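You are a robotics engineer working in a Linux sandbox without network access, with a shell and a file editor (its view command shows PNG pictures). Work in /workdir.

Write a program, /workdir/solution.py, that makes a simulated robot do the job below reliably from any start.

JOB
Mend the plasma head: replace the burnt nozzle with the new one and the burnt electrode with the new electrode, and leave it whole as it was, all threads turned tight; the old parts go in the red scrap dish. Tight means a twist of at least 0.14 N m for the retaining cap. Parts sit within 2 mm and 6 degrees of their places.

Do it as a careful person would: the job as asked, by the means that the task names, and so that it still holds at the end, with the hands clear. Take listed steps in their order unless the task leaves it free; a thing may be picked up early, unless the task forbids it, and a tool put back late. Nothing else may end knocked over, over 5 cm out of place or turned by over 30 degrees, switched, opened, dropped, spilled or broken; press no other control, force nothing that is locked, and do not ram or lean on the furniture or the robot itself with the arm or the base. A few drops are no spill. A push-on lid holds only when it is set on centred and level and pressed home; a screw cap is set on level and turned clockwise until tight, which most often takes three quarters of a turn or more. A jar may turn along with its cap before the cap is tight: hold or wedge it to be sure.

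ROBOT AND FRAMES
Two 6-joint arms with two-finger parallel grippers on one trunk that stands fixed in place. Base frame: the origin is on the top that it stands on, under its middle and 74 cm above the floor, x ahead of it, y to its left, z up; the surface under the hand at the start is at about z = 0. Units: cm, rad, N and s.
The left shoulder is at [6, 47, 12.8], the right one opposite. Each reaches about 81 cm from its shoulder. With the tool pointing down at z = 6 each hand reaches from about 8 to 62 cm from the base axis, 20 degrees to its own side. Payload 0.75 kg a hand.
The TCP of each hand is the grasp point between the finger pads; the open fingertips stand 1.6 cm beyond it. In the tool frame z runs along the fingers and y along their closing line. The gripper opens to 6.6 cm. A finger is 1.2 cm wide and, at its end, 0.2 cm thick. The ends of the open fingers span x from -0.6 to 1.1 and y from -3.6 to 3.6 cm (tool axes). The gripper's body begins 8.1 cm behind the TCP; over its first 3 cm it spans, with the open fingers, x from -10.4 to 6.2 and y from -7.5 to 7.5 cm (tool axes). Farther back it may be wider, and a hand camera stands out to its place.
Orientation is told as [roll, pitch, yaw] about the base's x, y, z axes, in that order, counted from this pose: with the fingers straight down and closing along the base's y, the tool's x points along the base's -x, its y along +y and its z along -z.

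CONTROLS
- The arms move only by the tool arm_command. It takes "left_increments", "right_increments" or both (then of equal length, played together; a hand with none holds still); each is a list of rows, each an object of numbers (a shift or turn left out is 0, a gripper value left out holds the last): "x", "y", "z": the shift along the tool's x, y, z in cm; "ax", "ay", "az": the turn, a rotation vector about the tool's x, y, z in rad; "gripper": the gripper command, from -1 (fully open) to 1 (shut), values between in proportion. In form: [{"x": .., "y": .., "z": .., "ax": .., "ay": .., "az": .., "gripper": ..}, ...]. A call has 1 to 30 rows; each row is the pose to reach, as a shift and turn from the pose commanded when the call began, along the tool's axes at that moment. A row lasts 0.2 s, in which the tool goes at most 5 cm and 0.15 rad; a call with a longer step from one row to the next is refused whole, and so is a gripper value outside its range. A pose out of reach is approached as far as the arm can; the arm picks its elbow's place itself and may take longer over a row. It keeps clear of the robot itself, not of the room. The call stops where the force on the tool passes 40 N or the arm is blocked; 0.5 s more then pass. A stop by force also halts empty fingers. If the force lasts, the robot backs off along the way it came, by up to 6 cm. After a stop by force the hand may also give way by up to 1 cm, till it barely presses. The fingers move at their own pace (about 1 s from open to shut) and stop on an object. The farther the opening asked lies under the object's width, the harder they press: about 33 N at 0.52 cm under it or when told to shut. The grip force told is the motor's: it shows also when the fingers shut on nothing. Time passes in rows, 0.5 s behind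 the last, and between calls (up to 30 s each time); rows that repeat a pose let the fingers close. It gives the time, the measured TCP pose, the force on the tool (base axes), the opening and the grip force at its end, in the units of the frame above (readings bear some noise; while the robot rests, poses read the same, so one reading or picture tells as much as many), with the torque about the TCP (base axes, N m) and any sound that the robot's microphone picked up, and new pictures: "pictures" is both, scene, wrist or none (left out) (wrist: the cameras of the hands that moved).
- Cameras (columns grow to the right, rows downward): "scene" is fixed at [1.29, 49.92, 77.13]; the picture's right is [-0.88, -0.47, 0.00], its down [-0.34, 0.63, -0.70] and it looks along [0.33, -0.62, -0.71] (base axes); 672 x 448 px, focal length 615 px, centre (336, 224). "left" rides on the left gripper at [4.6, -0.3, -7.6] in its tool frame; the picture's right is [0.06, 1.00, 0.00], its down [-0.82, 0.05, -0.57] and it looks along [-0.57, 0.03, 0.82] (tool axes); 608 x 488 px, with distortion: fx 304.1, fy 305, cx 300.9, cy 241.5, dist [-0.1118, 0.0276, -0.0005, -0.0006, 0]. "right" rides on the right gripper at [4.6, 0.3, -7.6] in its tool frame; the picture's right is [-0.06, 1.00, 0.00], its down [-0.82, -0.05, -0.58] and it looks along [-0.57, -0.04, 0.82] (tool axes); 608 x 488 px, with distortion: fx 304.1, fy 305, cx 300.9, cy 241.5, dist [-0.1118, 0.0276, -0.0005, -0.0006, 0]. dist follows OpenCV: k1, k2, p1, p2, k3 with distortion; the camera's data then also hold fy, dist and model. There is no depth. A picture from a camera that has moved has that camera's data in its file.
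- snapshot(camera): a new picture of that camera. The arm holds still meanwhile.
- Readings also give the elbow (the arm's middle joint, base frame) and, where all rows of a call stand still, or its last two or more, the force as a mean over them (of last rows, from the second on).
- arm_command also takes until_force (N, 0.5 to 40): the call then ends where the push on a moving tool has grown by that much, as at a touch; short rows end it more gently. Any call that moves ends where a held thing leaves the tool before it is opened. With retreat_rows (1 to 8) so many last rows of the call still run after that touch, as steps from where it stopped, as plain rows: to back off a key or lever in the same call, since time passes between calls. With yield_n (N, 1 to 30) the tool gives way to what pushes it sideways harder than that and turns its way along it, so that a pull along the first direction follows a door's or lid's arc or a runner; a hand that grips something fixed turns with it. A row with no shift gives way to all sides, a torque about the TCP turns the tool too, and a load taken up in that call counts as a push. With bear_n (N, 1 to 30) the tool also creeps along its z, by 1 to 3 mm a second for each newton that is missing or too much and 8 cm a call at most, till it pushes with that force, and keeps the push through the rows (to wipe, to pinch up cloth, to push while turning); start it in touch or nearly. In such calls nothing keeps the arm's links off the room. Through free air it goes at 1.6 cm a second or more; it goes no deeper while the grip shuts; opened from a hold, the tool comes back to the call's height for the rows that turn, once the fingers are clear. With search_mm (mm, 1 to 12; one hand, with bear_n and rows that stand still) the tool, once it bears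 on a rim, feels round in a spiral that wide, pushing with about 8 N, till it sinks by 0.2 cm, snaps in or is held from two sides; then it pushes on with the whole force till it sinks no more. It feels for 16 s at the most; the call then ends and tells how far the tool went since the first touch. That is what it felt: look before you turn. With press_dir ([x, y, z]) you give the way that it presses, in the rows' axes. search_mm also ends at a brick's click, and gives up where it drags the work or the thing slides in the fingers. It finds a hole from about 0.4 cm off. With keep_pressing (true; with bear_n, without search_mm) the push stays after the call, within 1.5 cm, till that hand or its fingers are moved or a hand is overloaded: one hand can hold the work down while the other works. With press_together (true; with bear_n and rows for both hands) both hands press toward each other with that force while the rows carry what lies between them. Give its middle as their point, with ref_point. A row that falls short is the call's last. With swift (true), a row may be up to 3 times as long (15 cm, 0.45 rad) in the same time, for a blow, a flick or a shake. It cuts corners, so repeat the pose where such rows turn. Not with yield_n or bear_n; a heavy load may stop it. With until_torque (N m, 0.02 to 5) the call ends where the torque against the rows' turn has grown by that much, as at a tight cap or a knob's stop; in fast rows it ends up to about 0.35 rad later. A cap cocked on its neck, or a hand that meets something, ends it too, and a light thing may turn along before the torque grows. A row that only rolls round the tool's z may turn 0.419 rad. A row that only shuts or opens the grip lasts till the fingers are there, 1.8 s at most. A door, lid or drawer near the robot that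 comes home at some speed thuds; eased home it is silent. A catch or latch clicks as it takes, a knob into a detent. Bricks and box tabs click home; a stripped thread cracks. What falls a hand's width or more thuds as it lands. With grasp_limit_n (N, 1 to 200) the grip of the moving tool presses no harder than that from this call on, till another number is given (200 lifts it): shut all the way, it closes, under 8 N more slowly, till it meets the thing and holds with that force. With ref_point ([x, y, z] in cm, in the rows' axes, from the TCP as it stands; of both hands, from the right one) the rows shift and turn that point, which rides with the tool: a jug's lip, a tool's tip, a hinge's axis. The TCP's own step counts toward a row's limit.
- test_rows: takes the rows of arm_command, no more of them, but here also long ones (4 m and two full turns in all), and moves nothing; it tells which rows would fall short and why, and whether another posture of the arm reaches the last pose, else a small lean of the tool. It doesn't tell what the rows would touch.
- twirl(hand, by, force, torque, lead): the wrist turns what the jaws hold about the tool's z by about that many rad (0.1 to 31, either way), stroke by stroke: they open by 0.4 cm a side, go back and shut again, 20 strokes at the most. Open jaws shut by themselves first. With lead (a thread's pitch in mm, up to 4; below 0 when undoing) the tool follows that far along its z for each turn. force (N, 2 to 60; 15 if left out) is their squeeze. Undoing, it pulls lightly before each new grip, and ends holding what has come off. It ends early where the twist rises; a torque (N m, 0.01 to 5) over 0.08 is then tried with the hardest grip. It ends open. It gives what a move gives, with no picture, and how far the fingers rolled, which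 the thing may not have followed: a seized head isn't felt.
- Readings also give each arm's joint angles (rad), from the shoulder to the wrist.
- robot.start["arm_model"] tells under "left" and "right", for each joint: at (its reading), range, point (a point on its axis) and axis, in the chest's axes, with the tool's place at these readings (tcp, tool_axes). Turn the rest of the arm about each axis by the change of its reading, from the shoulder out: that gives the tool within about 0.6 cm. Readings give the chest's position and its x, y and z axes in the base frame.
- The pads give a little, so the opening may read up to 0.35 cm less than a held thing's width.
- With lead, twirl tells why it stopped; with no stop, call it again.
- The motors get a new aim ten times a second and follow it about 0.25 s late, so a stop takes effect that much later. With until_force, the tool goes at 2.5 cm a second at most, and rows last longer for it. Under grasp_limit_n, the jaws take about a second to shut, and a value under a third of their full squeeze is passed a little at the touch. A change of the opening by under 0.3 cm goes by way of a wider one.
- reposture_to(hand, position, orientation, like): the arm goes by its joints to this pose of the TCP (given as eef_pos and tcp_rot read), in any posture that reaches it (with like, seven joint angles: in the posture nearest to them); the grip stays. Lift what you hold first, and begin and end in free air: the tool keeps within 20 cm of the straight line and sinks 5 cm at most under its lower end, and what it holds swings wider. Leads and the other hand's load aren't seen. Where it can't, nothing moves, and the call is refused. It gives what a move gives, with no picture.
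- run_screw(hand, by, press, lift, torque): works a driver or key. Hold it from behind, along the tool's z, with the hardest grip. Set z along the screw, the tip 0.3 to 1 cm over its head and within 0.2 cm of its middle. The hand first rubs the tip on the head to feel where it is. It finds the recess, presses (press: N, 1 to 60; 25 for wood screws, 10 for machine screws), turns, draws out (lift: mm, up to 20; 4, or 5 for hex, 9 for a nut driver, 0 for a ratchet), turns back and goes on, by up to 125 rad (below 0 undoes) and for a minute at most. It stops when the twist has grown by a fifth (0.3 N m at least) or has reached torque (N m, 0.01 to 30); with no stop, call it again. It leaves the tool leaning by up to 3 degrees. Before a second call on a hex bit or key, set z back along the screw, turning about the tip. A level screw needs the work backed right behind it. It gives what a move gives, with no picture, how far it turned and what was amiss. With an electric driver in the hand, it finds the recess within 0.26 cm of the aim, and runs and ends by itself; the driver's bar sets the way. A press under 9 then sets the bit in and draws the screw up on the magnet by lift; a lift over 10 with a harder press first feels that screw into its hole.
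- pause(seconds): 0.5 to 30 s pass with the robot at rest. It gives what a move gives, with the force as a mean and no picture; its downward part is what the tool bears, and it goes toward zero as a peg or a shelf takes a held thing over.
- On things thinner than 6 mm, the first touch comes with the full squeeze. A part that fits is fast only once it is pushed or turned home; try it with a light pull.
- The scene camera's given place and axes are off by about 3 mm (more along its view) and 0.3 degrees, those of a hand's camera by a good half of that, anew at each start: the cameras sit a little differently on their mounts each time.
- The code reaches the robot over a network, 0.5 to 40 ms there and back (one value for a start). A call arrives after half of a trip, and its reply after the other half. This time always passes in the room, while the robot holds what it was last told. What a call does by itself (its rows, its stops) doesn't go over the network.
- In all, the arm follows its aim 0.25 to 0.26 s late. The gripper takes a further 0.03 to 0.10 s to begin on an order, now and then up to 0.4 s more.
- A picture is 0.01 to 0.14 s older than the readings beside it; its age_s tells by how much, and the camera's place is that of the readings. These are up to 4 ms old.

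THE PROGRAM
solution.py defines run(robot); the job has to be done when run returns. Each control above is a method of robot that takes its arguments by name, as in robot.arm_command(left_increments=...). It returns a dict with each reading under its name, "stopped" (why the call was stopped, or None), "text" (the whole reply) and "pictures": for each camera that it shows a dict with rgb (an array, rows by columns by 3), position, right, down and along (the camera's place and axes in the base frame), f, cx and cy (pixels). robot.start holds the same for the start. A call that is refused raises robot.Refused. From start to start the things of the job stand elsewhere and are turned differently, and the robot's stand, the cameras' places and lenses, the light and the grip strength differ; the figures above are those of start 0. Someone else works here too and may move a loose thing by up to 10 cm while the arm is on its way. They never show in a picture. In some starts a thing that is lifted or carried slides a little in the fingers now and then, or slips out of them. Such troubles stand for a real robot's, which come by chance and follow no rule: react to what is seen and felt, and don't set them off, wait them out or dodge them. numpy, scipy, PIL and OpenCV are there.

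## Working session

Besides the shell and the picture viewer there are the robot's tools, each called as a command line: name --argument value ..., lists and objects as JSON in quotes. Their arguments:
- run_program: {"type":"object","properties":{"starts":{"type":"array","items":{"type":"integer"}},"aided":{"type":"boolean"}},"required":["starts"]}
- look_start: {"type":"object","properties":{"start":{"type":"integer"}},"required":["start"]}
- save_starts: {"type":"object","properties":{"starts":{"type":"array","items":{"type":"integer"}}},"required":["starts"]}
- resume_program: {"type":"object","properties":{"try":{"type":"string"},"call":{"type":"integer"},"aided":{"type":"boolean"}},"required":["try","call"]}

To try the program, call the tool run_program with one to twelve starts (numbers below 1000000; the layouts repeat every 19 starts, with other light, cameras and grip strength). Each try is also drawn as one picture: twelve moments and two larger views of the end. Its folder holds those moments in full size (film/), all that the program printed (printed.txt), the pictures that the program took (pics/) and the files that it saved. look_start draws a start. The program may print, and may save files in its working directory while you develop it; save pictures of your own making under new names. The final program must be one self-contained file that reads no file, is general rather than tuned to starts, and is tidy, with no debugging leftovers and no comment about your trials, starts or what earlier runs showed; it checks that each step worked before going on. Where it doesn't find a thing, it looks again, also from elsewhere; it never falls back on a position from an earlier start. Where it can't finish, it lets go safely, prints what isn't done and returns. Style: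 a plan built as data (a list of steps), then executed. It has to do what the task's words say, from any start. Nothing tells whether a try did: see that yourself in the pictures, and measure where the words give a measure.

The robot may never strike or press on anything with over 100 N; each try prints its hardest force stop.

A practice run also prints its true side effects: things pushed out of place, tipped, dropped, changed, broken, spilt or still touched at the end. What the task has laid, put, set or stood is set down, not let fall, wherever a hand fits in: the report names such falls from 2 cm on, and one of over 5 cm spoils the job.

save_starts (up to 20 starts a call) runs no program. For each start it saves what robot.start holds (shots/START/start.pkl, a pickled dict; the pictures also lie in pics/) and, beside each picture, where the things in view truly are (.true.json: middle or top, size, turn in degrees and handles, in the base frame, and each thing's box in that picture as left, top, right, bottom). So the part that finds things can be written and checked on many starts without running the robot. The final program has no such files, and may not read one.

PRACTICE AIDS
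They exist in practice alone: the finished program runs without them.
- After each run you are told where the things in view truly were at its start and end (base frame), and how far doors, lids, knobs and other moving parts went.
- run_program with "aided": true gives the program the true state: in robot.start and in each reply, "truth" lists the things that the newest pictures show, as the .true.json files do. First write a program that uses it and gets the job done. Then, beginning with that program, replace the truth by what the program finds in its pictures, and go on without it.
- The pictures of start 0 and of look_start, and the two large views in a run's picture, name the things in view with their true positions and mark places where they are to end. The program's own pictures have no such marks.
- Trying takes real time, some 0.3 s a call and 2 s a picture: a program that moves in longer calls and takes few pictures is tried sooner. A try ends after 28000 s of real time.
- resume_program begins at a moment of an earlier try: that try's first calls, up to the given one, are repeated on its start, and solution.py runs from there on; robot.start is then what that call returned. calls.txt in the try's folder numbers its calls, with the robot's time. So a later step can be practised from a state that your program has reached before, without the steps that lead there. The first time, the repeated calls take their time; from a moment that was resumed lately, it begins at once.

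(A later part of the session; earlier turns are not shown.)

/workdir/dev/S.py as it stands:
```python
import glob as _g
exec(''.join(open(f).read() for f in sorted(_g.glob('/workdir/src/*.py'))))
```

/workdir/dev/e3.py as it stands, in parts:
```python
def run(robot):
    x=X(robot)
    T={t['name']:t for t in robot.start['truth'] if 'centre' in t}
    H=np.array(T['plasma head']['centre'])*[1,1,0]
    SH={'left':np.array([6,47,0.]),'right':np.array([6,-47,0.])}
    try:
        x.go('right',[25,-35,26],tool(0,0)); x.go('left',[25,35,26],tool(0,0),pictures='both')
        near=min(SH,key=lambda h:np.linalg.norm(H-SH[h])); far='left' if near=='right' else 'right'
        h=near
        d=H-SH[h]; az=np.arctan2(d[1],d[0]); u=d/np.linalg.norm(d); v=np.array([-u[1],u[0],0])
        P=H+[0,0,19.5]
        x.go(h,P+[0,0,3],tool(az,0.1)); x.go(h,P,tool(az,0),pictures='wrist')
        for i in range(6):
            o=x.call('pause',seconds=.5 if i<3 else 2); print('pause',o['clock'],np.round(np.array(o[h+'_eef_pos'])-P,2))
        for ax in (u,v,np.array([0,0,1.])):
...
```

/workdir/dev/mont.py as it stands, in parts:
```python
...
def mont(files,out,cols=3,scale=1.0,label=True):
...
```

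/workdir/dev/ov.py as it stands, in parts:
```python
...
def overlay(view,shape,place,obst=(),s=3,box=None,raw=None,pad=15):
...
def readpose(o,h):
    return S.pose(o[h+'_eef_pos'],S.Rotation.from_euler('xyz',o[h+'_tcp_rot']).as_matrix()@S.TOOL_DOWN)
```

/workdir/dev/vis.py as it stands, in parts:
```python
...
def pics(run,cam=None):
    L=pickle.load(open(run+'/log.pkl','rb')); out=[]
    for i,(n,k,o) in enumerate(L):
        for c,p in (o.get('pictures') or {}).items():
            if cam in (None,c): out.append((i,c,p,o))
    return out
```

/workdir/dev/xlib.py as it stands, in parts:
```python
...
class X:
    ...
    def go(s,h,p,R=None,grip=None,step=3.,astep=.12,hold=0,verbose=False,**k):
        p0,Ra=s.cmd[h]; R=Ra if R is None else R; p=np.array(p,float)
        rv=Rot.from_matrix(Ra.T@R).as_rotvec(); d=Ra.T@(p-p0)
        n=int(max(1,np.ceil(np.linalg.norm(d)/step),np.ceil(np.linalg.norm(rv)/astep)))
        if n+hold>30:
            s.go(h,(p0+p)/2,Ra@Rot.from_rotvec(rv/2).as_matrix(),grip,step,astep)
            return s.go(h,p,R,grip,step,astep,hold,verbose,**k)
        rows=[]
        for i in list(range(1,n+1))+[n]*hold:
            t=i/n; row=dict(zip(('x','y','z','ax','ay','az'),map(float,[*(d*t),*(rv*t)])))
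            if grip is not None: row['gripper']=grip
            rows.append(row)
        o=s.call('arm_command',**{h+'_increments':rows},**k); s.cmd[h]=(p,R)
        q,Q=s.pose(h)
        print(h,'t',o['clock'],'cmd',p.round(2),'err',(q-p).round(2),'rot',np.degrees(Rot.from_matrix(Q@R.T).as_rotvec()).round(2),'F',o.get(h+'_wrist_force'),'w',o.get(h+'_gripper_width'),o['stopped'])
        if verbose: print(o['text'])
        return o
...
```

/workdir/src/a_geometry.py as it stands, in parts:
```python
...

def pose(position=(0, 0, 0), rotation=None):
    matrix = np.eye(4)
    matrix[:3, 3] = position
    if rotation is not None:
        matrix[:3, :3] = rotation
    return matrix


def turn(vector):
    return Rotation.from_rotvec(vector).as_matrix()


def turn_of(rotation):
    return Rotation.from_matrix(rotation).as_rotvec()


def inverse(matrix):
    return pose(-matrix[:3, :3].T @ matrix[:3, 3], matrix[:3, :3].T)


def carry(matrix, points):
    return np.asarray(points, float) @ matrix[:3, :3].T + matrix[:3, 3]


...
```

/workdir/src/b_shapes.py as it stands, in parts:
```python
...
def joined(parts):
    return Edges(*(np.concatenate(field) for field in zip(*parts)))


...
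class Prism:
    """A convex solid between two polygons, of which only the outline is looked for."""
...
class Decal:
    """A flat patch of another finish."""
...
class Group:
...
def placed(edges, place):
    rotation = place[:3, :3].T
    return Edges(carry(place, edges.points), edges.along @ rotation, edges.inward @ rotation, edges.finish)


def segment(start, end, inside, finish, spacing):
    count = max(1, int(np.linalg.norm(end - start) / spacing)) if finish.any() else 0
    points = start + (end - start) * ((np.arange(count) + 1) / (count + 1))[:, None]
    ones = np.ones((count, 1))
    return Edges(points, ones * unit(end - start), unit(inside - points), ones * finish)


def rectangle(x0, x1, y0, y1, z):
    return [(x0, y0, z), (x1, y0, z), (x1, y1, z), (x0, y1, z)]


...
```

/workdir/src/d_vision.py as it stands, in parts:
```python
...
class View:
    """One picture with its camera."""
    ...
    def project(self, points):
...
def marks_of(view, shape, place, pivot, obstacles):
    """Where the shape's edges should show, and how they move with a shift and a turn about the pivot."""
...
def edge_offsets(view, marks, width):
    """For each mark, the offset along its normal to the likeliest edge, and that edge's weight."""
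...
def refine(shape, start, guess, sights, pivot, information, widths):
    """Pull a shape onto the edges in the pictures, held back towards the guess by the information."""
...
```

View /workdir/view/a.png

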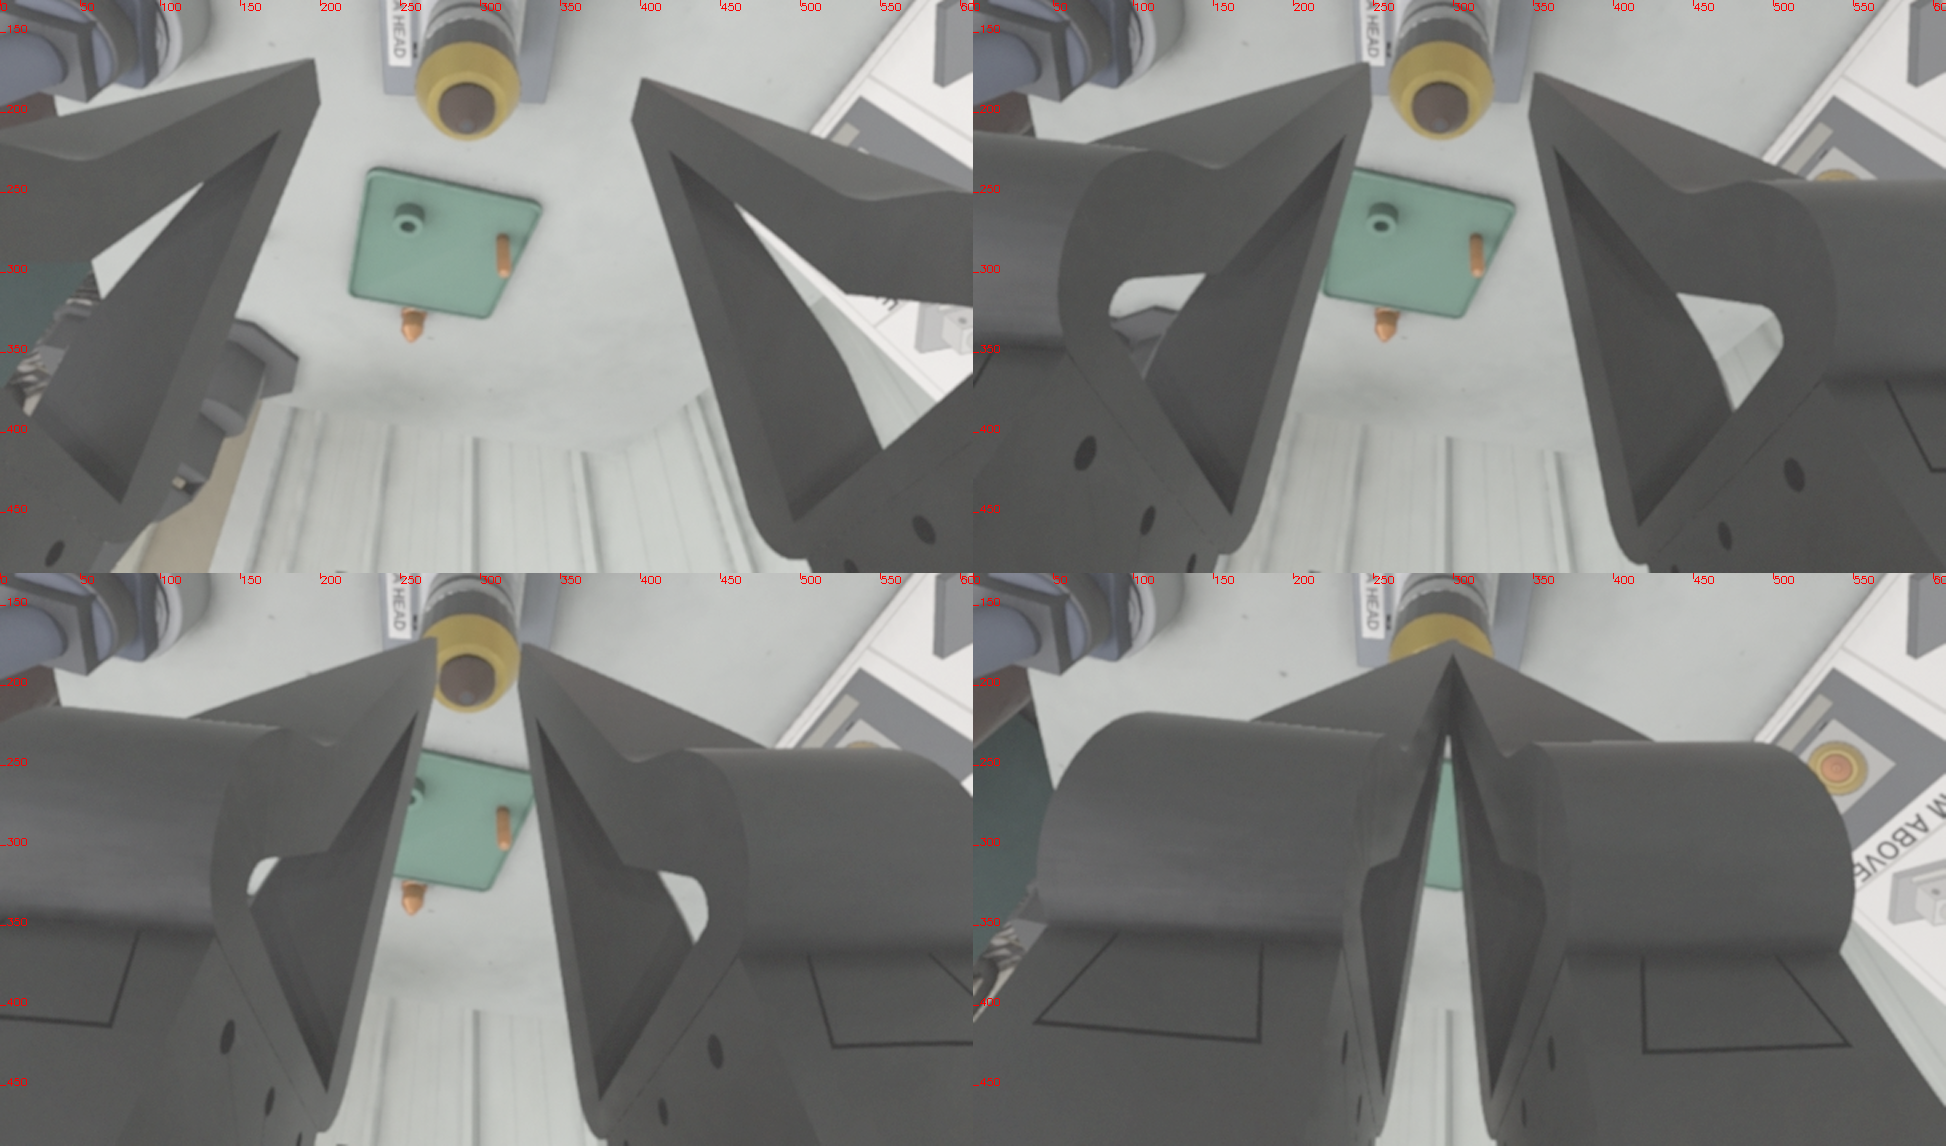

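```bash
cd /workdir && cat > dev/bundle.py <<'E'
import numpy as np, S
from scipy.spatial import cKDTree
def bundle(D,free,items,iters=5,widths=(2,1.4,1,1,1),prior=.3,verbose=True):
    """items: dicts with view, make(D)->shape, guess, place, pivot, spread, obst"""
    D=dict(D); D0=dict(D); n=len(free)
    for it in range(iters):
        w=widths[min(it,len(widths)-1)]
        A=np.eye(n)/prior**2; b=-np.array([D[k]-D0[k] for k in free])/prior**2; sh=[]
        cache={}
        def shape(I,k):
            key=(I['key'],k)
            if key not in cache: cache[key]=I['make'](D if k is None else {**D,k:D[k]+.01})
            return cache[key]
        for I in items:
            info=np.diag(1/np.square(I['spread'])); v=I['view']; ob=I.get('obst',[])
            f=S.refine(shape(I,None),I['place'],I['guess'],[(v,ob)],I['pivot'],info,(1.5*w,w,w)); I['place']=f.place; I['fit']=f; sh.append(f.share)
            c=S.carry(f.place@S.inverse(I['guess']),I['pivot'])
            m=S.marks_of(v,shape(I,None),f.place,c,ob)
            if len(m.pixels)<10: continue
            off,wt=S.edge_offsets(v,m,w); wt=wt/(1+(off/(.7*w))**2)**2/(1.5*w)**2
            J=np.zeros((len(off),n)); eye=S.carry(S.inverse(f.place),v.camera[:3,3])
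            for j,k in enumerate(free):
                e=S.placed(shape(I,k).edges(eye),f.place); e0=S.placed(shape(I,None).edges(eye),f.place)
                if len(e.points)==len(e0.points) and np.allclose(e.points,e0.points): continue
                p0=v.project(e0.points); i0=cKDTree(p0).query(m.pixels)[1]
                d,i1=cKDTree(np.c_[e.points,e.finish]).query(np.c_[e0.points,e0.finish][i0])
                dp=e.points[i1]-e0.points[i0]; dp-=e0.along[i0]*np.sum(dp*e0.along[i0],1)[:,None]
                g=np.sum(dp*m.slopes[:,:3],1)/.01; g[np.linalg.norm(dp,axis=1)>.03]=0; J[:,j]=g
            P=m.slopes; so=np.r_[c-I['pivot'],S.turn_of(f.place[:3,:3]@I['guess'][:3,:3].T)]
            N=P.T@(P*wt[:,None])+info; B=J.T@(P*wt[:,None]); Ni=np.linalg.inv(N)
            A+=J.T@(J*wt[:,None])-B@Ni@B.T; b+=J.T@(wt*off)-B@Ni@(P.T@(wt*off)-info@so)
        st=np.linalg.solve(A,b)
        for k,s in zip(free,st): D[k]+=s
        if verbose: print(it,'share %.3f'%np.mean(sh),'max step %.3f'%np.abs(st).max())
    sd=np.sqrt(np.diag(np.linalg.inv(A)))
    print(', '.join('%s=%.3f(%.3f)'%(k,D[k],s) for k,s in zip(free,sd)))
    return D
E
cat > dev/t.py <<'E'
import S,pickle; from ov import *; from vis import pics; from mont import mont; from bundle import bundle
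np.set_printoptions(suppress=True,linewidth=220,precision=2)
class Lines:
    def __init__(s,D,w):
        g=type('G',(),D); out=[]
        for sg in(-1,1):
            P=lambda x,y,z:np.array([x,sg*(w/2+y),z])
            A=P(g.ax,g.ay,g.az);A2=P(g.a2x,g.a2y,g.az);B=P(g.bx,g.by,g.bz);C=P(g.cx,g.cy,-1.5);E=P(g.dx,g.dy,-4.5); mid=P(0,1.2,-1)
            out+=[S.segment(A2,C,mid,S.DARK,.12),S.segment(B,E,mid,S.DARK,.2)]
            if w>1.5: out+=[S.segment(A,B,mid,S.DARK,.07)]
        s.e=S.joined(out)
    def edges(s,eye): return s.e
    def holds(s,p): return np.zeros(p.shape[:-1],bool)
D=dict(ax=.95,ay=0,az=1.6,a2x=.95,a2y=.15,bx=0,by=0,bz=1.5,cx=1.6,cy=1.6,dx=-1.75,dy=.55)
items=[]
def add(c,p,o):
    T=readpose(o,c); w=o[c+'_gripper_width']
    items.append(dict(view=S.View(p),key=w,make=lambda D,w=w:Lines(D,w),guess=T,place=T,pivot=np.array(p['position']),spread=[.15]*3+[.003]*3,T=T,c=c))
for r in (2,4,18):
    for i,c,p,o in pics(f'runs/008_start{r}','left')[-5:-1]: add(c,p,o)
    for i,c,p,o in pics(f'runs/008_start{r}','right')[1:2]: add(c,p,o)
for r in range(19):
    s=pickle.load(open(f'shots/{r}/start.pkl','rb'))
    for c in('left','right'): add(c,s['pictures'][c],s)
D=bundle(D,'ax ay a2x a2y bx by bz cx cy dx dy'.split(),items,iters=9,widths=(6,5,4,3,2,1.4,1),prior=.5)
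X=[]
for I in items:
    X.append(np.r_[S.carry(S.inverse(I['place']),I['pivot'])-S.carry(S.inverse(I['T']),I['pivot']),np.degrees(S.turn_of((S.inverse(I['T'])@I['place'])[:3,:3])),I['fit'].share])
X=np.array(X); print(X[:15]); print(X[15::2].mean(0),X[16::2].mean(0),X[15:].std(0),X[15:,6].min())
mont([overlay(I['view'],I['make'](D),I['place'],s=1.5,box=np.array([50,130,560,440])) for I in items[:4]+items[15:17]],'view/a.png',2)
E
python3 dev/t.py
```

```text
0 share 0.489 max step 0.414
1 share 0.841 max step 0.103
2 share 0.924 max step 0.080
3 share 0.960 max step 0.062
4 share 0.969 max step 0.074
5 share 0.969 max step 0.055
6 share 0.969 max step 0.037
7 share 0.969 max step 0.014
8 share 0.969 max step 0.007
ax=0.904(0.479), ay=-0.014(0.007), a2x=0.791(0.035), a2y=0.508(0.102), bx=-0.121(0.027), by=-0.005(0.010), bz=1.635(0.036), cx=1.420(0.035), cy=1.818(0.101), dx=-2.359(0.034), dy=0.620(0.012)
[[ 0.04 -0.28  0.01 -0.01  0.03 -0.04  1.  ]
 [ 0.01 -0.27  0.06  0.01 -0.01 -0.08  1.  ]
 [ 0.08 -0.3   0.01  0.   -0.02 -0.07  1.  ]
 [ 0.05 -0.27  0.1   0.02 -0.05 -0.1   0.92]
 [-0.08  0.01  0.09  0.05  0.05 -0.11  0.91]
 [ 0.01 -0.11 -0.25  0.05  0.01  0.09  1.  ]
 [ 0.   -0.12 -0.22  0.02 -0.01  0.06  0.98]
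 [-0.   -0.13 -0.18  0.07 -0.01 -0.01  0.98]
 [-0.01 -0.15 -0.11  0.08 -0.02 -0.06  0.91]
 [-0.07  0.03  0.05  0.01  0.03 -0.03  0.95]
 [-0.03  0.1   0.13  0.04 -0.    0.07  0.95]
 [ 0.01  0.11  0.08  0.02 -0.    0.09  0.99]
 [-0.01  0.11  0.12  0.02 -0.04  0.07  0.99]
 [ 0.02  0.11  0.1   0.05 -0.03  0.05  0.97]
 [-0.14 -0.14 -0.05  0.05  0.03 -0.05  0.74]]
[ 0.03 -0.02  0.04  0.07 -0.01 -0.    0.98] [-0.02 -0.02 -0.03 -0.02  0.01 -0.02  0.98] [0.16 0.1  0.2  0.07 0.03 0.08 0.03] 0.8716216216216216
```

```bash
cd /workdir && cat > dev/dims.py <<'E'
import numpy as np
D=dict(zp=1.0,px=7.0,py=6.0,lx=4.7,ly0=-5.8,ly1=-4.0,rb=2.5,zb0=8.0,zb1=8.8,rband=2.52,rt=1.8,zt0=10.0,zt1=11.2,rti=1.35,
 rs=1.25,zo0=11.45,zo1=11.65,rsp=1.05,rbore=0.8,
 cr=2.43,cz=2.95,cry=2.38,crt=1.7,ch=4.4,crh=1.3,czh=3.3,cz0=10.1,
 nf=1.5,nzf=0.9,nr=1.25,nzc=2.85,nrt=0.4,nh=4.0,nz0=11.9, er=0.65,ezc=4.1,ert=0.42,eh=4.6,erb=0.55,
 tx0=-.12,tx1=.92,ty1=.25,bx0=-2.36,bx1=2.0,by0=.62,by1=3.1,ty0=0.)
def fingers(D,S,w):
    g=type('G',(),D); out=[]
    for s in(-1,1):
        R=lambda x0,x1,y0,y1,z:S.rectangle(x0,x1,s*(w/2+y0),s*(w/2+y1),z)
        out+=[S.Prism(R(g.tx0,g.tx1,g.ty0,g.ty1,1.6),R(g.bx0,g.bx1,g.by0,g.by1,-4.5),S.DARK,.15),
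              S.Prism(R(g.bx0,3.2,g.by0,4.5,-5.2),R(g.bx0,3.2,g.by0,4.5,-6.2))]
    return S.Group(*out)
def build(D,S):
    g=type('G',(),D); L=S.Lathe
    body=L((0,5,S.PLAIN),(g.rb,5,S.PLAIN),(g.rband,g.zb0,S.DARK),(g.rband,g.zb1,S.PLAIN),(g.rb,9.95,S.PLAIN),(g.rt,g.zt0,S.BRASS),(g.rt,g.zt1-.08,S.BRASS),(g.rt-.08,g.zt1,S.BRASS),(g.rti,g.zt1,S.PLAIN),(g.rti,10,S.PLAIN),(0,10,S.PLAIN))
    base=S.Group(S.box(g.px,g.py,0,g.zp,S.SLATE),S.box(3.5,3.5,1,5),S.Decal(S.rectangle(-g.lx,g.lx,g.ly0,g.ly1,g.zp+.01),S.WHITE),body)
    ring=L((.73,10,S.PLAIN),(g.rs,10,S.PLAIN),(g.rs,g.zo0,S.RED),(g.rs,g.zo1,S.PLAIN),(g.rs,11.9,S.PLAIN),(g.rsp,11.9,S.PLAIN),(g.rsp,12.8,S.PLAIN),(g.rbore,12.8,S.DARK*.5),(.73,12.68,S.DARK*.5))
    cap=L((1.85,0,S.PLAIN),(g.cr,0,S.DARK),(g.cr,g.cz,S.DARK),(g.cry,g.cz+.02,S.BRASS),(g.crt,g.ch,S.BRASS),(g.crh,g.ch,S.BRASS),(g.crh,g.czh,S.PLAIN),(1.85,2.9,S.PLAIN))
    noz=lambda F:L((1.1,0,S.PLAIN),(g.nf-.08,0,F),(g.nf,.08,F),(g.nf,g.nzf,F),(g.nr,g.nzf+.08,F),(g.nr,g.nzc,F),(g.nrt,g.nh,F),(0,g.nh,F),(0,3,S.PLAIN),(1.1,2.2,S.PLAIN),spacing=.1)
    el=lambda F:L((0,0,F),(g.erb,0,F),(g.er,.1,F),(g.er,g.ezc,F),(g.ert,g.eh,F),(0,g.eh,F),spacing=.08)
    up=lambda z:S.pose((0,0,z))
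    return dict(whole=S.Group(base,(cap,up(g.cz0)),(noz(S.DARK),up(g.nz0))),nozzle=S.Group(base,ring,(noz(S.DARK),up(g.nz0))),electrode=S.Group(base,ring,(el(S.DARK),up(10))),bare=S.Group(base,ring),cap=cap,newnozzle=noz(S.COPPER),newel=el(S.COPPER))
E
cat > dev/t.py <<'E'
import S,pickle,dims,json; from ov import *; from vis import pics; from mont import mont; from bundle import bundle
np.set_printoptions(suppress=True,linewidth=220,precision=2)
D=dims.D; items=[]
def add(c,p,o):
    T=readpose(o,c); w=o[c+'_gripper_width']
    items.append(dict(view=S.View(p),key=w,make=lambda D,w=w:dims.fingers(D,S,w),guess=T,place=T,pivot=np.array(p['position']),spread=[.15]*3+[.003]*3,T=T,c=c))
for r in (2,4,18):
    for i,c,p,o in pics(f'runs/008_start{r}','left')[-5:-1]: add(c,p,o)
for r in range(19):
    s=pickle.load(open(f'shots/{r}/start.pkl','rb'))
    for c in('left','right'): add(c,s['pictures'][c],s)
D=bundle(D,'tx0 tx1 ty0 ty1 bx0 bx1 by0 by1'.split(),items,iters=7,widths=(4,3,2,1.4,1),prior=.1)
json.dump(D,open('dev/D.json','w'))
mont([overlay(I['view'],I['make'](D),I['place'],s=1.5,box=np.array([0,130,608,488])) for I in items[:4]],'view/a.png',2)
E
python3 dev/t.py
```

```text
0 share 0.744 max step 0.044
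1 share 0.862 max step 0.015
2 share 0.867 max step 0.015
3 share 0.867 max step 0.015
4 share 0.868 max step 0.015
5 share 0.867 max step 0.002
6 share 0.867 max step 0.001
tx0=-0.110(0.022), tx1=0.871(0.022), ty0=-0.012(0.006), ty1=0.195(0.024), bx0=-2.328(0.028), bx1=2.036(0.027), by0=0.605(0.010), by1=3.028(0.071)
```

View /workdir/view/a.png

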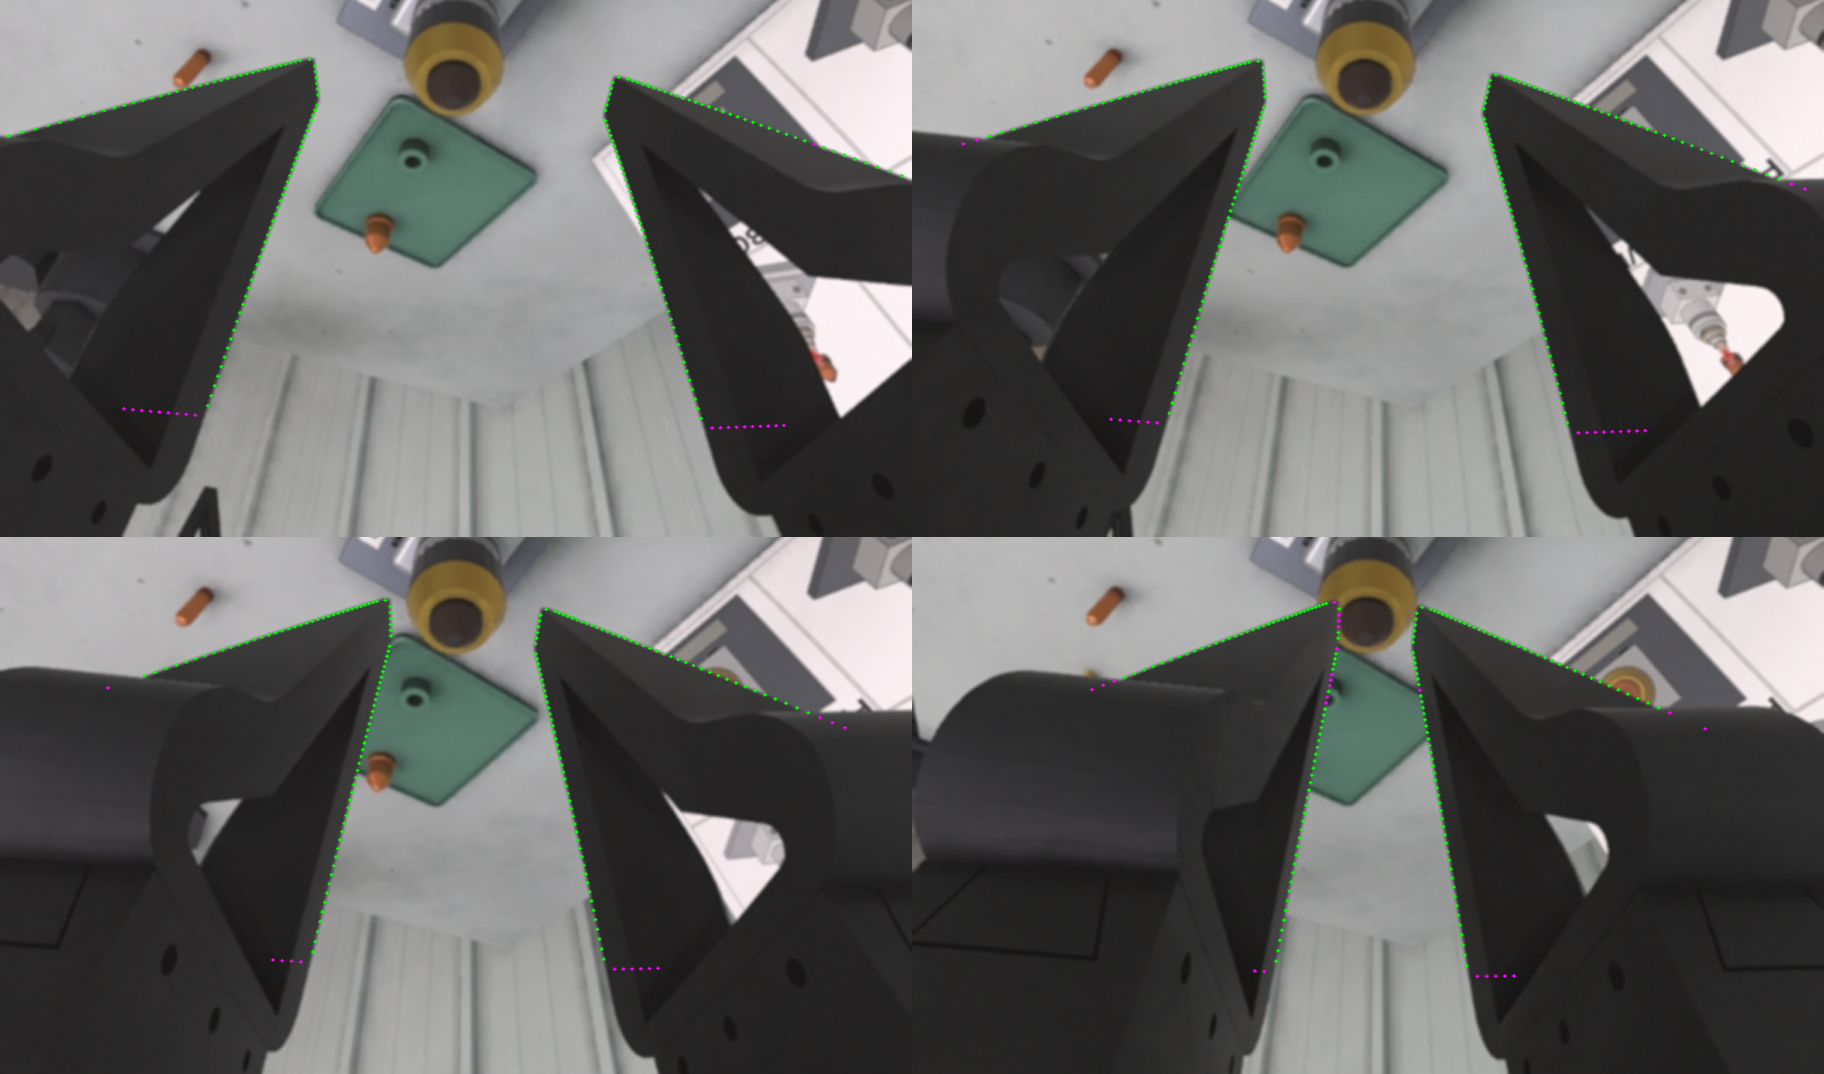

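```bash
cd /workdir && cat > dev/data.py <<'E'
import S,pickle,dims,json,numpy as np; from ov import *; from vis import pics
HEADS={0:(30.6,-2.8,-59),2:(25.9,4.6,-94),4:(33.8,10.4,-103),18:(21.9,7.1,-74)}
def head(st): x,y,a=HEADS[st]; return S.pose((x,y,0),S.turn([0,0,np.radians(a)]))
def calib(D,s,c):
    p=s['pictures'][c]; T=readpose(s,c); v=S.View(p)
    f=S.fit(dims.fingers(D,S,s[c+'_gripper_width']),T,[(v,[])],v.camera[:3,3],[.2]*3+[.002]*3,span=16)
    return S.inverse(f.place)@v.camera
def looks(D,run,st):
    s=pickle.load(open(f'shots/{st}/start.pkl','rb')); M={c:calib(D,s,c) for c in('left','right')}
    L=pickle.load(open(f'runs/{run}/log.pkl','rb')); last=dict(L[0][2]); out=[]
    for i,(n,k,o) in enumerate(L):
        last.update({a:b for a,b in o.items() if a.startswith(('left','right'))})
        for c,p in (o.get('pictures') or {}).items():
            if c=='scene' or i==0: continue
            T=readpose(last,c); v=S.View(p); v.camera=T@M[c]
            out.append(dict(run=run,i=i,c=c,view=v,T=T,w=last[c+'_gripper_width'],obst=[(dims.fingers(D,S,last[c+'_gripper_width']),T)],truth={t['name']:t for t in o.get('truth',[]) if 'centre' in t},H=head(st),q=last[c+'_joint angles']))
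    return out
E
cat > dev/t.py <<'E'
from data import *; from mont import mont; from bundle import bundle
np.set_printoptions(suppress=True,linewidth=220,precision=2)
D=json.load(open('dev/D.json')); M=dims.build(D,S); items=[]
for run,st in(('002_start0',0),('008_start2',2),('008_start4',4),('008_start18',18),('006_start0',0),('007_start0',0)):
    for I in looks(D,run,st):
        t=I['truth']; z=lambda n,z0:n in t and abs(t[n]['centre'][2]-z0)<.15
        key='whole' if run[:3] in('002','008') else 'nozzle' if z('burnt nozzle',13.9) else 'electrode' if z('burnt electrode',12.3) else 'bare'
        if I['w']<4 and run[:3]=='008': continue
        f=S.fit(M[key],I['H'],[(I['view'],I['obst'])],I['T'][:3,3],[.6]*3+[.06]*3,span=36)
        I.update(key=key,guess=I['H'],place=f.place,pivot=I['T'][:3,3],spread=[.6]*3+[.06]*3,fit=f); items.append(I)
        print(run,I['i'],I['c'],key,round(f.share,2),f.count,end=' | ')
pickle.dump([{k:v for k,v in I.items() if k!='obst'} for I in items],open('/tmp/items.pkl','wb'))
E
time python3 dev/t.py
```

```text
002_start0 2 right whole 0.82 551 | 002_start0 3 right whole 0.76 513 | 002_start0 4 right whole 0.71 479 | 002_start0 5 right whole 0.65 430 | 002_start0 6 right whole 0.7 443 | 002_start0 7 right whole 0.74 496 | 002_start0 8 right whole 0.79 428 | 002_start0 9 right whole 0.84 374 | 002_start0 10 right whole 0.73 346 | 002_start0 11 right whole 0.84 440 | 002_start0 34 right whole 0.83 442 | 008_start2 2 left whole 0.65 92 | 008_start2 4 left whole 0.63 411 | 008_start2 47 left whole 0.63 377 | 008_start2 48 left whole 0.61 405 | 008_start2 49 left whole 0.61 398 | 008_start2 50 left whole 0.78 423 | 008_start2 51 left whole 0.84 346 | 008_start2 52 left whole 0.73 489 | 008_start2 53 left whole 0.72 486 | 008_start2 54 left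 whole 0.74 497 | 008_start2 59 right whole 0.89 476 | 008_start2 60 right whole 0.87 225 | 008_start2 61 right whole 0.82 478 | 008_start2 62 right whole 0.42 220 | 008_start4 2 left whole 0.61 274 | 008_start4 4 left whole 0.62 412 | 008_start4 47 left whole 0.6 368 | 008_start4 48 left whole 0.63 410 | 008_start4 49 left whole 0.6 395 | 008_start4 50 left whole 0.74 388 | 008_start4 51 left whole 0.85 331 | 008_start4 52 left whole 0.72 488 | 008_start4 53 left whole 0.72 484 | 008_start4 54 left whole 0.72 487 | 008_start4 59 right whole 0.86 414 | 008_start4 60 right whole 0.73 145 | 008_start4 61 right whole 0.81 442 | 008_start4 62 right whole 0.76 387 | 008_start18 2 left whole 0.75 67 | 008_start18 4 left whole 0.65 423 | 008_start18 47 left whole 0.65 395 | 008_start18 48 left whole 0.55 352 | 008_start18 49 left whole 0.66 429 | 008_start18 50 left whole 0.7 387 | 008_start18 51 left whole 0.81 379 | 008_start18 52 left whole 0.75 509 | 008_start18 53 left whole 0.77 523 | 008_start18 54 left whole 0.76 515 | 008_start18 59 right whole 0.79 384 | 008_start18 60 right whole 0.76 155 | 008_start18 61 right whole 0.81 440 | 008_start18 62 right whole 0.77 385 | 006_start0 1 right nozzle 0.36 175 | 006_start0 4 right nozzle 0.28 136 | 006_start0 5 left nozzle 0.62 406 | 006_start0 8 right nozzle 0.42 207 | 006_start0 9 left nozzle 0.68 450 | 006_start0 11 right nozzle 0.49 260 | 006_start0 14 right nozzle 0.65 110 | 006_start0 16 right nozzle 0.57 207 | 006_start0 18 right nozzle 0.68 358 | 006_start0 19 right nozzle 0.66 323 | 006_start0 21 right nozzle 0.64 338 | 006_start0 22 right nozzle 0.48 241 | 006_start0 23 left nozzle 0.63 413 | 007_start0 2 right nozzle 0.46 234 | 007_start0 6 right electrode 0.58 365 | 007_start0 7 left electrode 0.66 377 | 007_start0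 10 right electrode 0.4 58 | 007_start0 12 right electrode 0.49 169 | 007_start0 14 right electrode 0.76 378 | 007_start0 15 right electrode 0.55 213 | 007_start0 17 right electrode 0.69 418 | 007_start0 18 right electrode 0.59 335 | 007_start0 19 left electrode 0.6 346 | 007_start0 20 right electrode 0.5 273 | 007_start0 24 right bare 0.63 348 | 007_start0 25 left bare 0.65 333 | 007_start0 26 right bare 0.61 303 | 007_start0 27 right bare 0.56 210 | 007_start0 28 right bare 0.69 230 | 007_start0 29 right bare 0.71 272 | 007_start0 30 right electrode 0.7 188 | 
real	0m24.366s
user	0m23.566s
sys	0m0.949s
```

```bash
cd /workdir && cat > dev/t2.py <<'E'
from data import *; from mont import mont; from bundle import bundle
np.set_printoptions(suppress=True,linewidth=220,precision=2)
D=json.load(open('dev/D.json')); items=pickle.load(open('/tmp/items.pkl','rb'))
items=[I for I in items if I['fit'].share>.52 and I['fit'].count>200]
for I in items: I['make']=lambda D,k=I['key']:dims.build(D,S)[k]; I['obst']=[(dims.fingers(D,S,I['w']),I['T'])]
D=bundle(D,'zp px py lx ly0 ly1 zb0 zb1 rband rt zt0 rti rs zo0 zo1 rbore cr cz cry crt crh nf nzf nr nzc nrt nh er ezc ert'.split(),items,iters=6,widths=(2,2,1.4,1,1),prior=.15)
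json.dump(D,open('dev/D2.json','w')); M=dims.build(D,S)
pickle.dump([{k:v for k,v in I.items() if k not in('obst','make')} for I in items],open('/tmp/items2.pkl','wb'))
sel=[I for I in items if (I['run'][:3],I['i']) in (('002',4),('002',10),('006',18),('006',21),('007',14),('007',17),('007',28),('007',25))]
ims=[]
for I in sel:
    c=I['view'].project(S.carry(I['place'],[0,0,9])); b=np.int32([c[0]-100,max(c[1]-115,0),c[0]+100,max(c[1]-115,0)+210])
    ims.append(overlay(I['view'],M[I['key']],I['place'],I['obst'],s=2.4,box=b))
mont(ims,'view/a.png',4)
E
time python3 dev/t2.py
```

```text
0 share 0.712 max step 0.152
1 share 0.809 max step 0.146
2 share 0.826 max step 0.055
3 share 0.827 max step 0.018
4 share 0.826 max step 0.009
5 share 0.826 max step 0.005
zp=1.381(0.021), px=7.028(0.010), py=6.033(0.008), lx=4.560(0.008), ly0=-5.881(0.008), ly1=-3.959(0.006), zb0=8.017(0.008), zb1=8.814(0.007), rband=2.524(0.004), rt=1.869(0.004), zt0=10.150(0.010), rti=1.385(0.005), rs=1.289(0.012), zo0=11.509(0.018), zo1=11.753(0.012), rbore=0.804(0.008), cr=2.458(0.004), cz=2.892(0.006), cry=2.410(0.004), crt=1.729(0.005), crh=1.300(0.004), nf=1.452(0.008), nzf=0.993(0.024), nr=1.244(0.003), nzc=2.840(0.010), nrt=0.403(0.011), nh=4.071(0.012), er=0.652(0.006), ezc=4.068(0.038), ert=0.434(0.014)
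real	1m49.448s
user	1m48.143s
sys	0m0.619s
```

View /workdir/view/a.png

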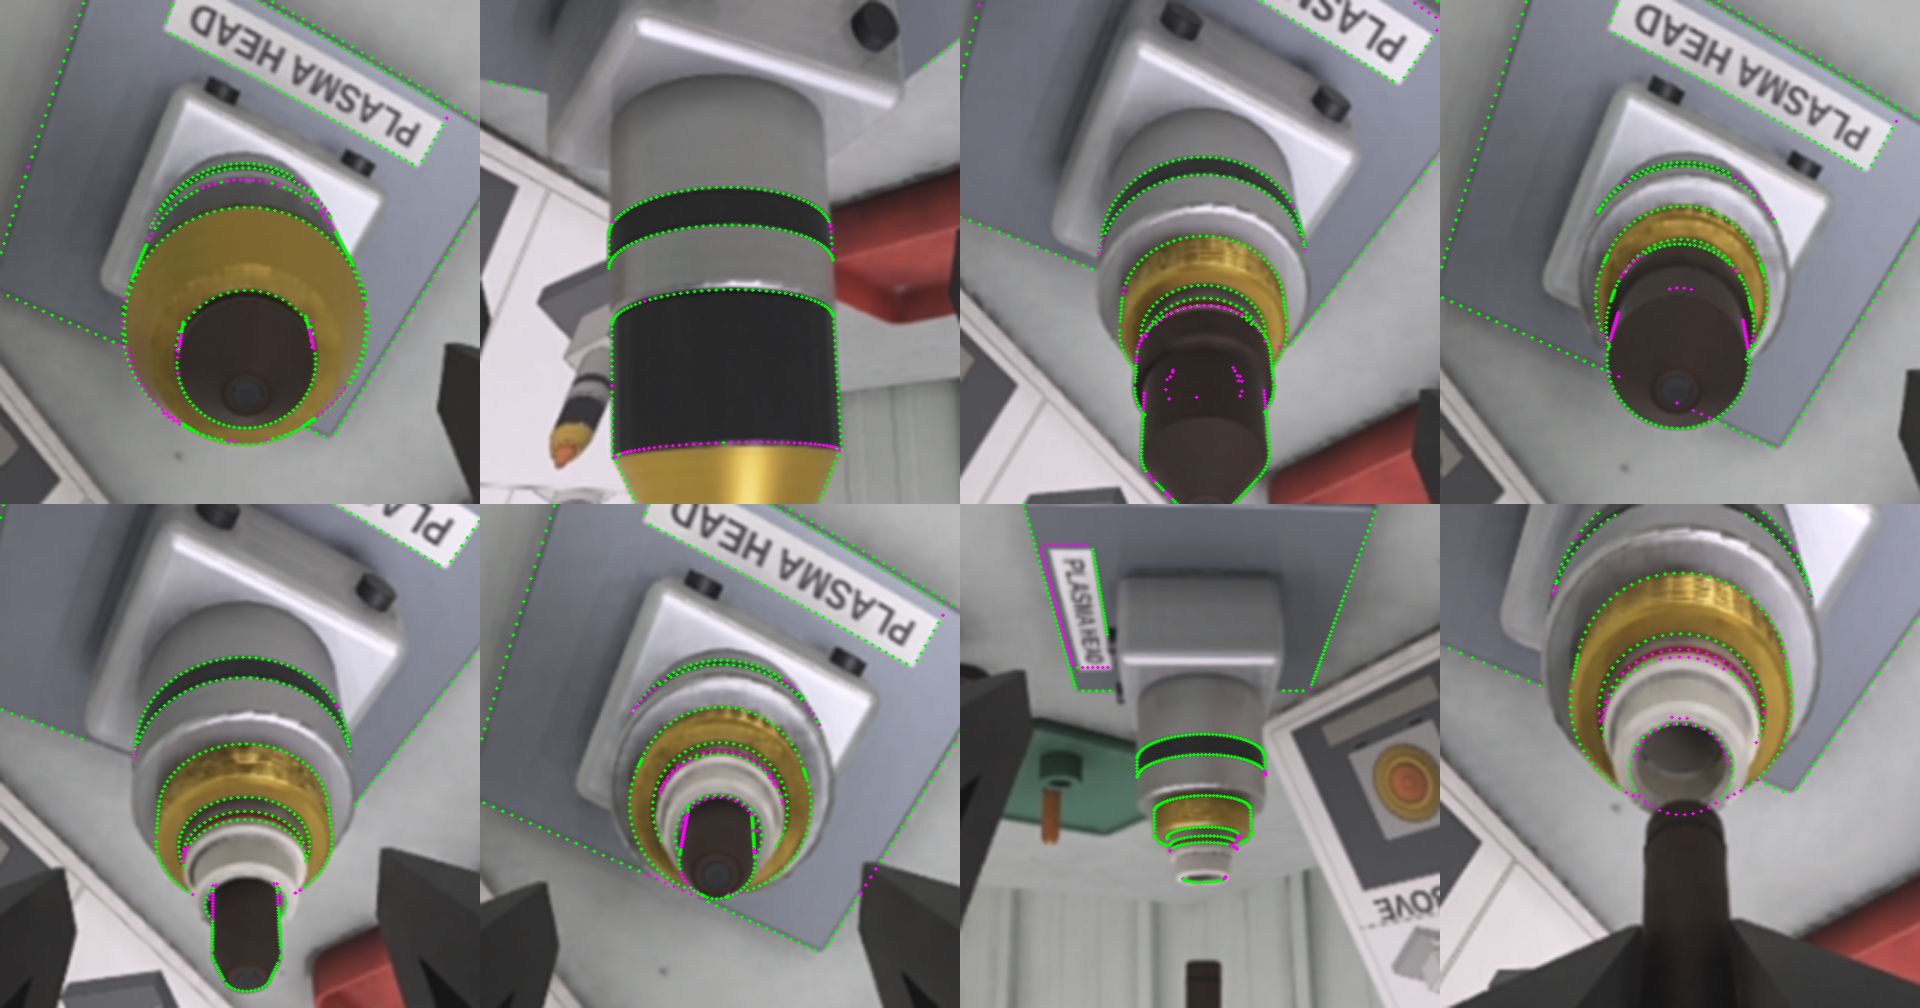

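```bash
cd /workdir && cat > dev/t3.py <<'E'
from data import *
np.set_printoptions(suppress=True,linewidth=220,precision=2,sign=' ',floatmode='fixed')
items=pickle.load(open('/tmp/items2.pkl','rb'))
for I in items:
    if I['run'][:3] in('006','007') or I['i'] in(53,54): continue
    C=I['H']@S.inverse(I['place']); T=I['T']; sd=np.sqrt(np.diag(I['fit'].spread))
    print(I['run'][4:],I['i'],I['c'][0],T[:3,3].round(0).astype(int),'lean %.2f'%np.arccos(-T[2,2]),'q',np.array(I['q'])[[1,3,5,6]],'d',(C@T)[:3,3]-T[:3,3],'rot',np.degrees(S.turn_of(C[:3,:3])),'%.2f'%I['fit'].share)
E
python3 dev/t3.py
```

```text
start0 2 r [ 27 -10  26] lean 0.01 q [ 0.24  1.15  1.75  0.01] d [ 0.34 -0.26  0.12] rot [-1.84 -0.47 -1.13] 0.92
start0 3 r [30 -5 21] lean 0.01 q [ 0.46  0.96  1.72  0.00] d [ 0.25 -0.26  0.09] rot [-1.67 -0.65 -1.12] 0.91
start0 4 r [31 -3 19] lean 0.01 q [ 0.54  0.90  1.70  0.00] d [ 0.24 -0.27  0.07] rot [-1.67 -0.63 -1.09] 0.87
start0 5 r [31 -3 19] lean 0.01 q [ 0.55  0.89  1.70  0.69] d [ 0.26 -0.28  0.06] rot [-1.73 -0.55 -1.13] 0.86
start0 6 r [31 -3 19] lean 0.01 q [ 0.55  0.89  1.70  1.40] d [ 0.31 -0.25 -0.00] rot [-1.57 -0.63 -1.04] 0.83
start0 7 r [31 -3 19] lean 0.01 q [ 0.55  0.89  1.70 -0.69] d [ 0.25 -0.24  0.00] rot [-1.65 -0.73 -1.12] 0.85
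start0 8 r [29 -5 18] lean 0.38 q [ 0.16  1.57  1.03 -0.00] d [ 0.26 -0.21 -0.08] rot [-1.64 -0.25 -0.36] 0.90
start0 9 r [28 -8 15] lean 0.78 q [-0.07  2.11  0.32  0.03] d [ 0.07 -0.02 -0.13] rot [-1.70  0.43  0.43] 0.88
start0 10 r [27 -9 13] lean 0.81 q [-0.06  2.22  0.17  0.09] d [ 0.02 -0.03 -0.10] rot [-1.80  0.57  0.69] 0.77
start0 11 r [29 -6 19] lean 0.41 q [ 0.13  1.59  1.01  0.00] d [ 0.22 -0.20 -0.10] rot [-1.49 -0.27 -0.33] 0.91
start0 34 r [29 -5 19] lean 0.39 q [ 0.14  1.58  1.03  0.01] d [ 0.24 -0.20 -0.06] rot [-1.54 -0.25 -0.43] 0.92
start2 4 l [ 26   5  20] lean 0.01 q [ 0.38  1.15  1.61  0.00] d [-0.01  0.14  0.17] rot [-0.43  1.01  0.84] 0.80
start2 47 l [ 26   5  19] lean 0.02 q [ 0.40  1.14  1.62 -1.39] d [-0.04  0.14  0.13] rot [-0.20  1.03  0.89] 0.75
start2 48 l [ 26   5  19] lean 0.01 q [ 0.40  1.14  1.61  1.39] d [ 0.02  0.16  0.11] rot [-0.35  0.99  0.83] 0.80
start2 49 l [ 26   5  19] lean 0.01 q [ 0.40  1.14  1.61  0.01] d [-0.02  0.12  0.11] rot [-0.33  1.02  0.85] 0.77
start2 50 l [ 26   5  19] lean 0.33 q [ 0.13  1.57  1.11  0.00] d [ 0.00  0.17  0.16] rot [-0.29  1.34  1.03] 0.84
start2 51 l [ 25   7  19] lean 0.68 q [-0.11  1.97  0.60  0.01] d [ 0.10  0.26  0.12] rot [-0.46  1.53  0.78] 0.83
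start2 52 l [ 24   9  26] lean 0.11 q [ 0.12  1.33  1.58  0.00] d [-0.01  0.15  0.19] rot [-0.38  1.12  0.73] 0.88
start2 59 r [24 -1 24] lean 0.60 q [ 0.06  1.58  0.91  0.01] d [ 0.19 -0.16 -0.16] rot [-3.21 -3.03  3.59] 0.92
start2 60 r [ 26   4  20] lean 0.75 q [ 0.18  1.61  0.60  0.01] d [-0.00 -0.02 -0.36] rot [-3.30 -3.53 -0.01] 0.88
start2 61 r [24 -1 19] lean 0.44 q [ 0.18  1.54  0.98  0.00] d [ 0.21 -0.14 -0.16] rot [-2.82 -2.53  4.28] 0.93
start4 2 l [ 25  35  26] lean 0.00 q [-0.43  1.88  1.70  0.56] d [ 0.03  0.17  0.49] rot [ 0.19  0.28  4.53] 0.68
start4 4 l [ 34  10  20] lean 0.01 q [ 0.34  1.20  1.59  0.00] d [-0.07 -0.05  0.07] rot [ 0.09  0.00  4.71] 0.77
start4 47 l [ 34  10  19] lean 0.01 q [ 0.37  1.20  1.59 -1.39] d [-0.07 -0.04  0.08] rot [ 0.17 -0.34  4.66] 0.72
start4 48 l [ 34  10  19] lean 0.01 q [ 0.36  1.20  1.59  1.39] d [-0.05 -0.03  0.07] rot [-0.10  0.02  4.73] 0.79
start4 49 l [ 34  10  19] lean 0.01 q [ 0.36  1.20  1.59  0.01] d [-0.08 -0.07  0.06] rot [ 0.14 -0.01  4.71] 0.75
start4 50 l [ 33  11  19] lean 0.33 q [ 0.10  1.61  1.10  0.00] d [-0.10 -0.04  0.17] rot [-0.65  1.21  4.28] 0.85
start4 51 l [ 32  13  19] lean 0.68 q [-0.13  2.00  0.59  0.00] d [-0.07  0.03  0.19] rot [-1.46  2.49  3.05] 0.92
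start4 52 l [ 31  15  26] lean 0.11 q [ 0.09  1.37  1.58  0.00] d [-0.08 -0.05  0.21] rot [-0.16  0.30  4.64] 0.85
start4 59 r [ 31   5  24] lean 0.60 q [ 0.36  1.16  1.02  0.01] d [-0.38  0.69  0.25] rot [ 0.51 -2.24  1.48] 0.87
start4 61 r [ 31   5  19] lean 0.45 q [ 0.48  1.07  1.14 -0.00] d [-0.31  0.69  0.13] rot [ 0.76 -2.11  1.62] 0.91
start4 62 r [ 30   3  13] lean 0.72 q [ 0.31  1.64  0.47 -0.01] d [-0.48  0.51  0.28] rot [ 0.60 -2.37  1.68] 0.88
start18 4 l [ 22   7  20] lean 0.01 q [ 0.23  1.37  1.54  0.00] d [ 0.36  0.84  0.23] rot [ 1.72  0.77 -5.16] 0.79
start18 47 l [ 22   7  19] lean 0.01 q [ 0.25  1.36  1.54 -1.39] d [ 0.34  0.84  0.05] rot [ 2.17  0.95 -4.73] 0.77
start18 48 l [ 22   7  19] lean 0.01 q [ 0.25  1.36  1.54  1.40] d [ 0.38  0.85  0.04] rot [ 2.15  0.93 -5.46] 0.73
start18 49 l [ 22   7  19] lean 0.01 q [ 0.25  1.36  1.54  0.01] d [ 0.36  0.83  0.05] rot [ 2.10  0.86 -4.54] 0.78
start18 50 l [ 22   8  19] lean 0.33 q [ 0.01  1.73  1.08  0.01] d [ 0.39  0.82 -0.17] rot [ 3.35 -0.28 -5.10] 0.86
start18 51 l [ 21  10  19] lean 0.68 q [-0.23  2.10  0.60  0.03] d [ 0.42  0.76 -0.43] rot [ 3.56 -1.71 -4.19] 0.85
start18 52 l [ 20  12  26] lean 0.11 q [-0.01  1.49  1.55  0.00] d [ 0.40  0.87 -0.04] rot [ 1.94  0.12 -5.11] 0.85
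start18 59 r [ 20   1  24] lean 0.60 q [ 0.09  1.54  0.92  0.01] d [-0.47  0.15  0.51] rot [ 1.03 -1.32  0.36] 0.87
start18 61 r [ 20   1  19] lean 0.44 q [ 0.21  1.50  0.99  0.01] d [-0.48  0.63  0.38] rot [ 1.62 -1.48  0.67] 0.89
start18 62 r [ 20   0  14] lean 0.73 q [ 0.09  1.96  0.38  0.02] d [-0.69  0.43  0.58] rot [ 0.79 -1.08  1.07] 0.84
```

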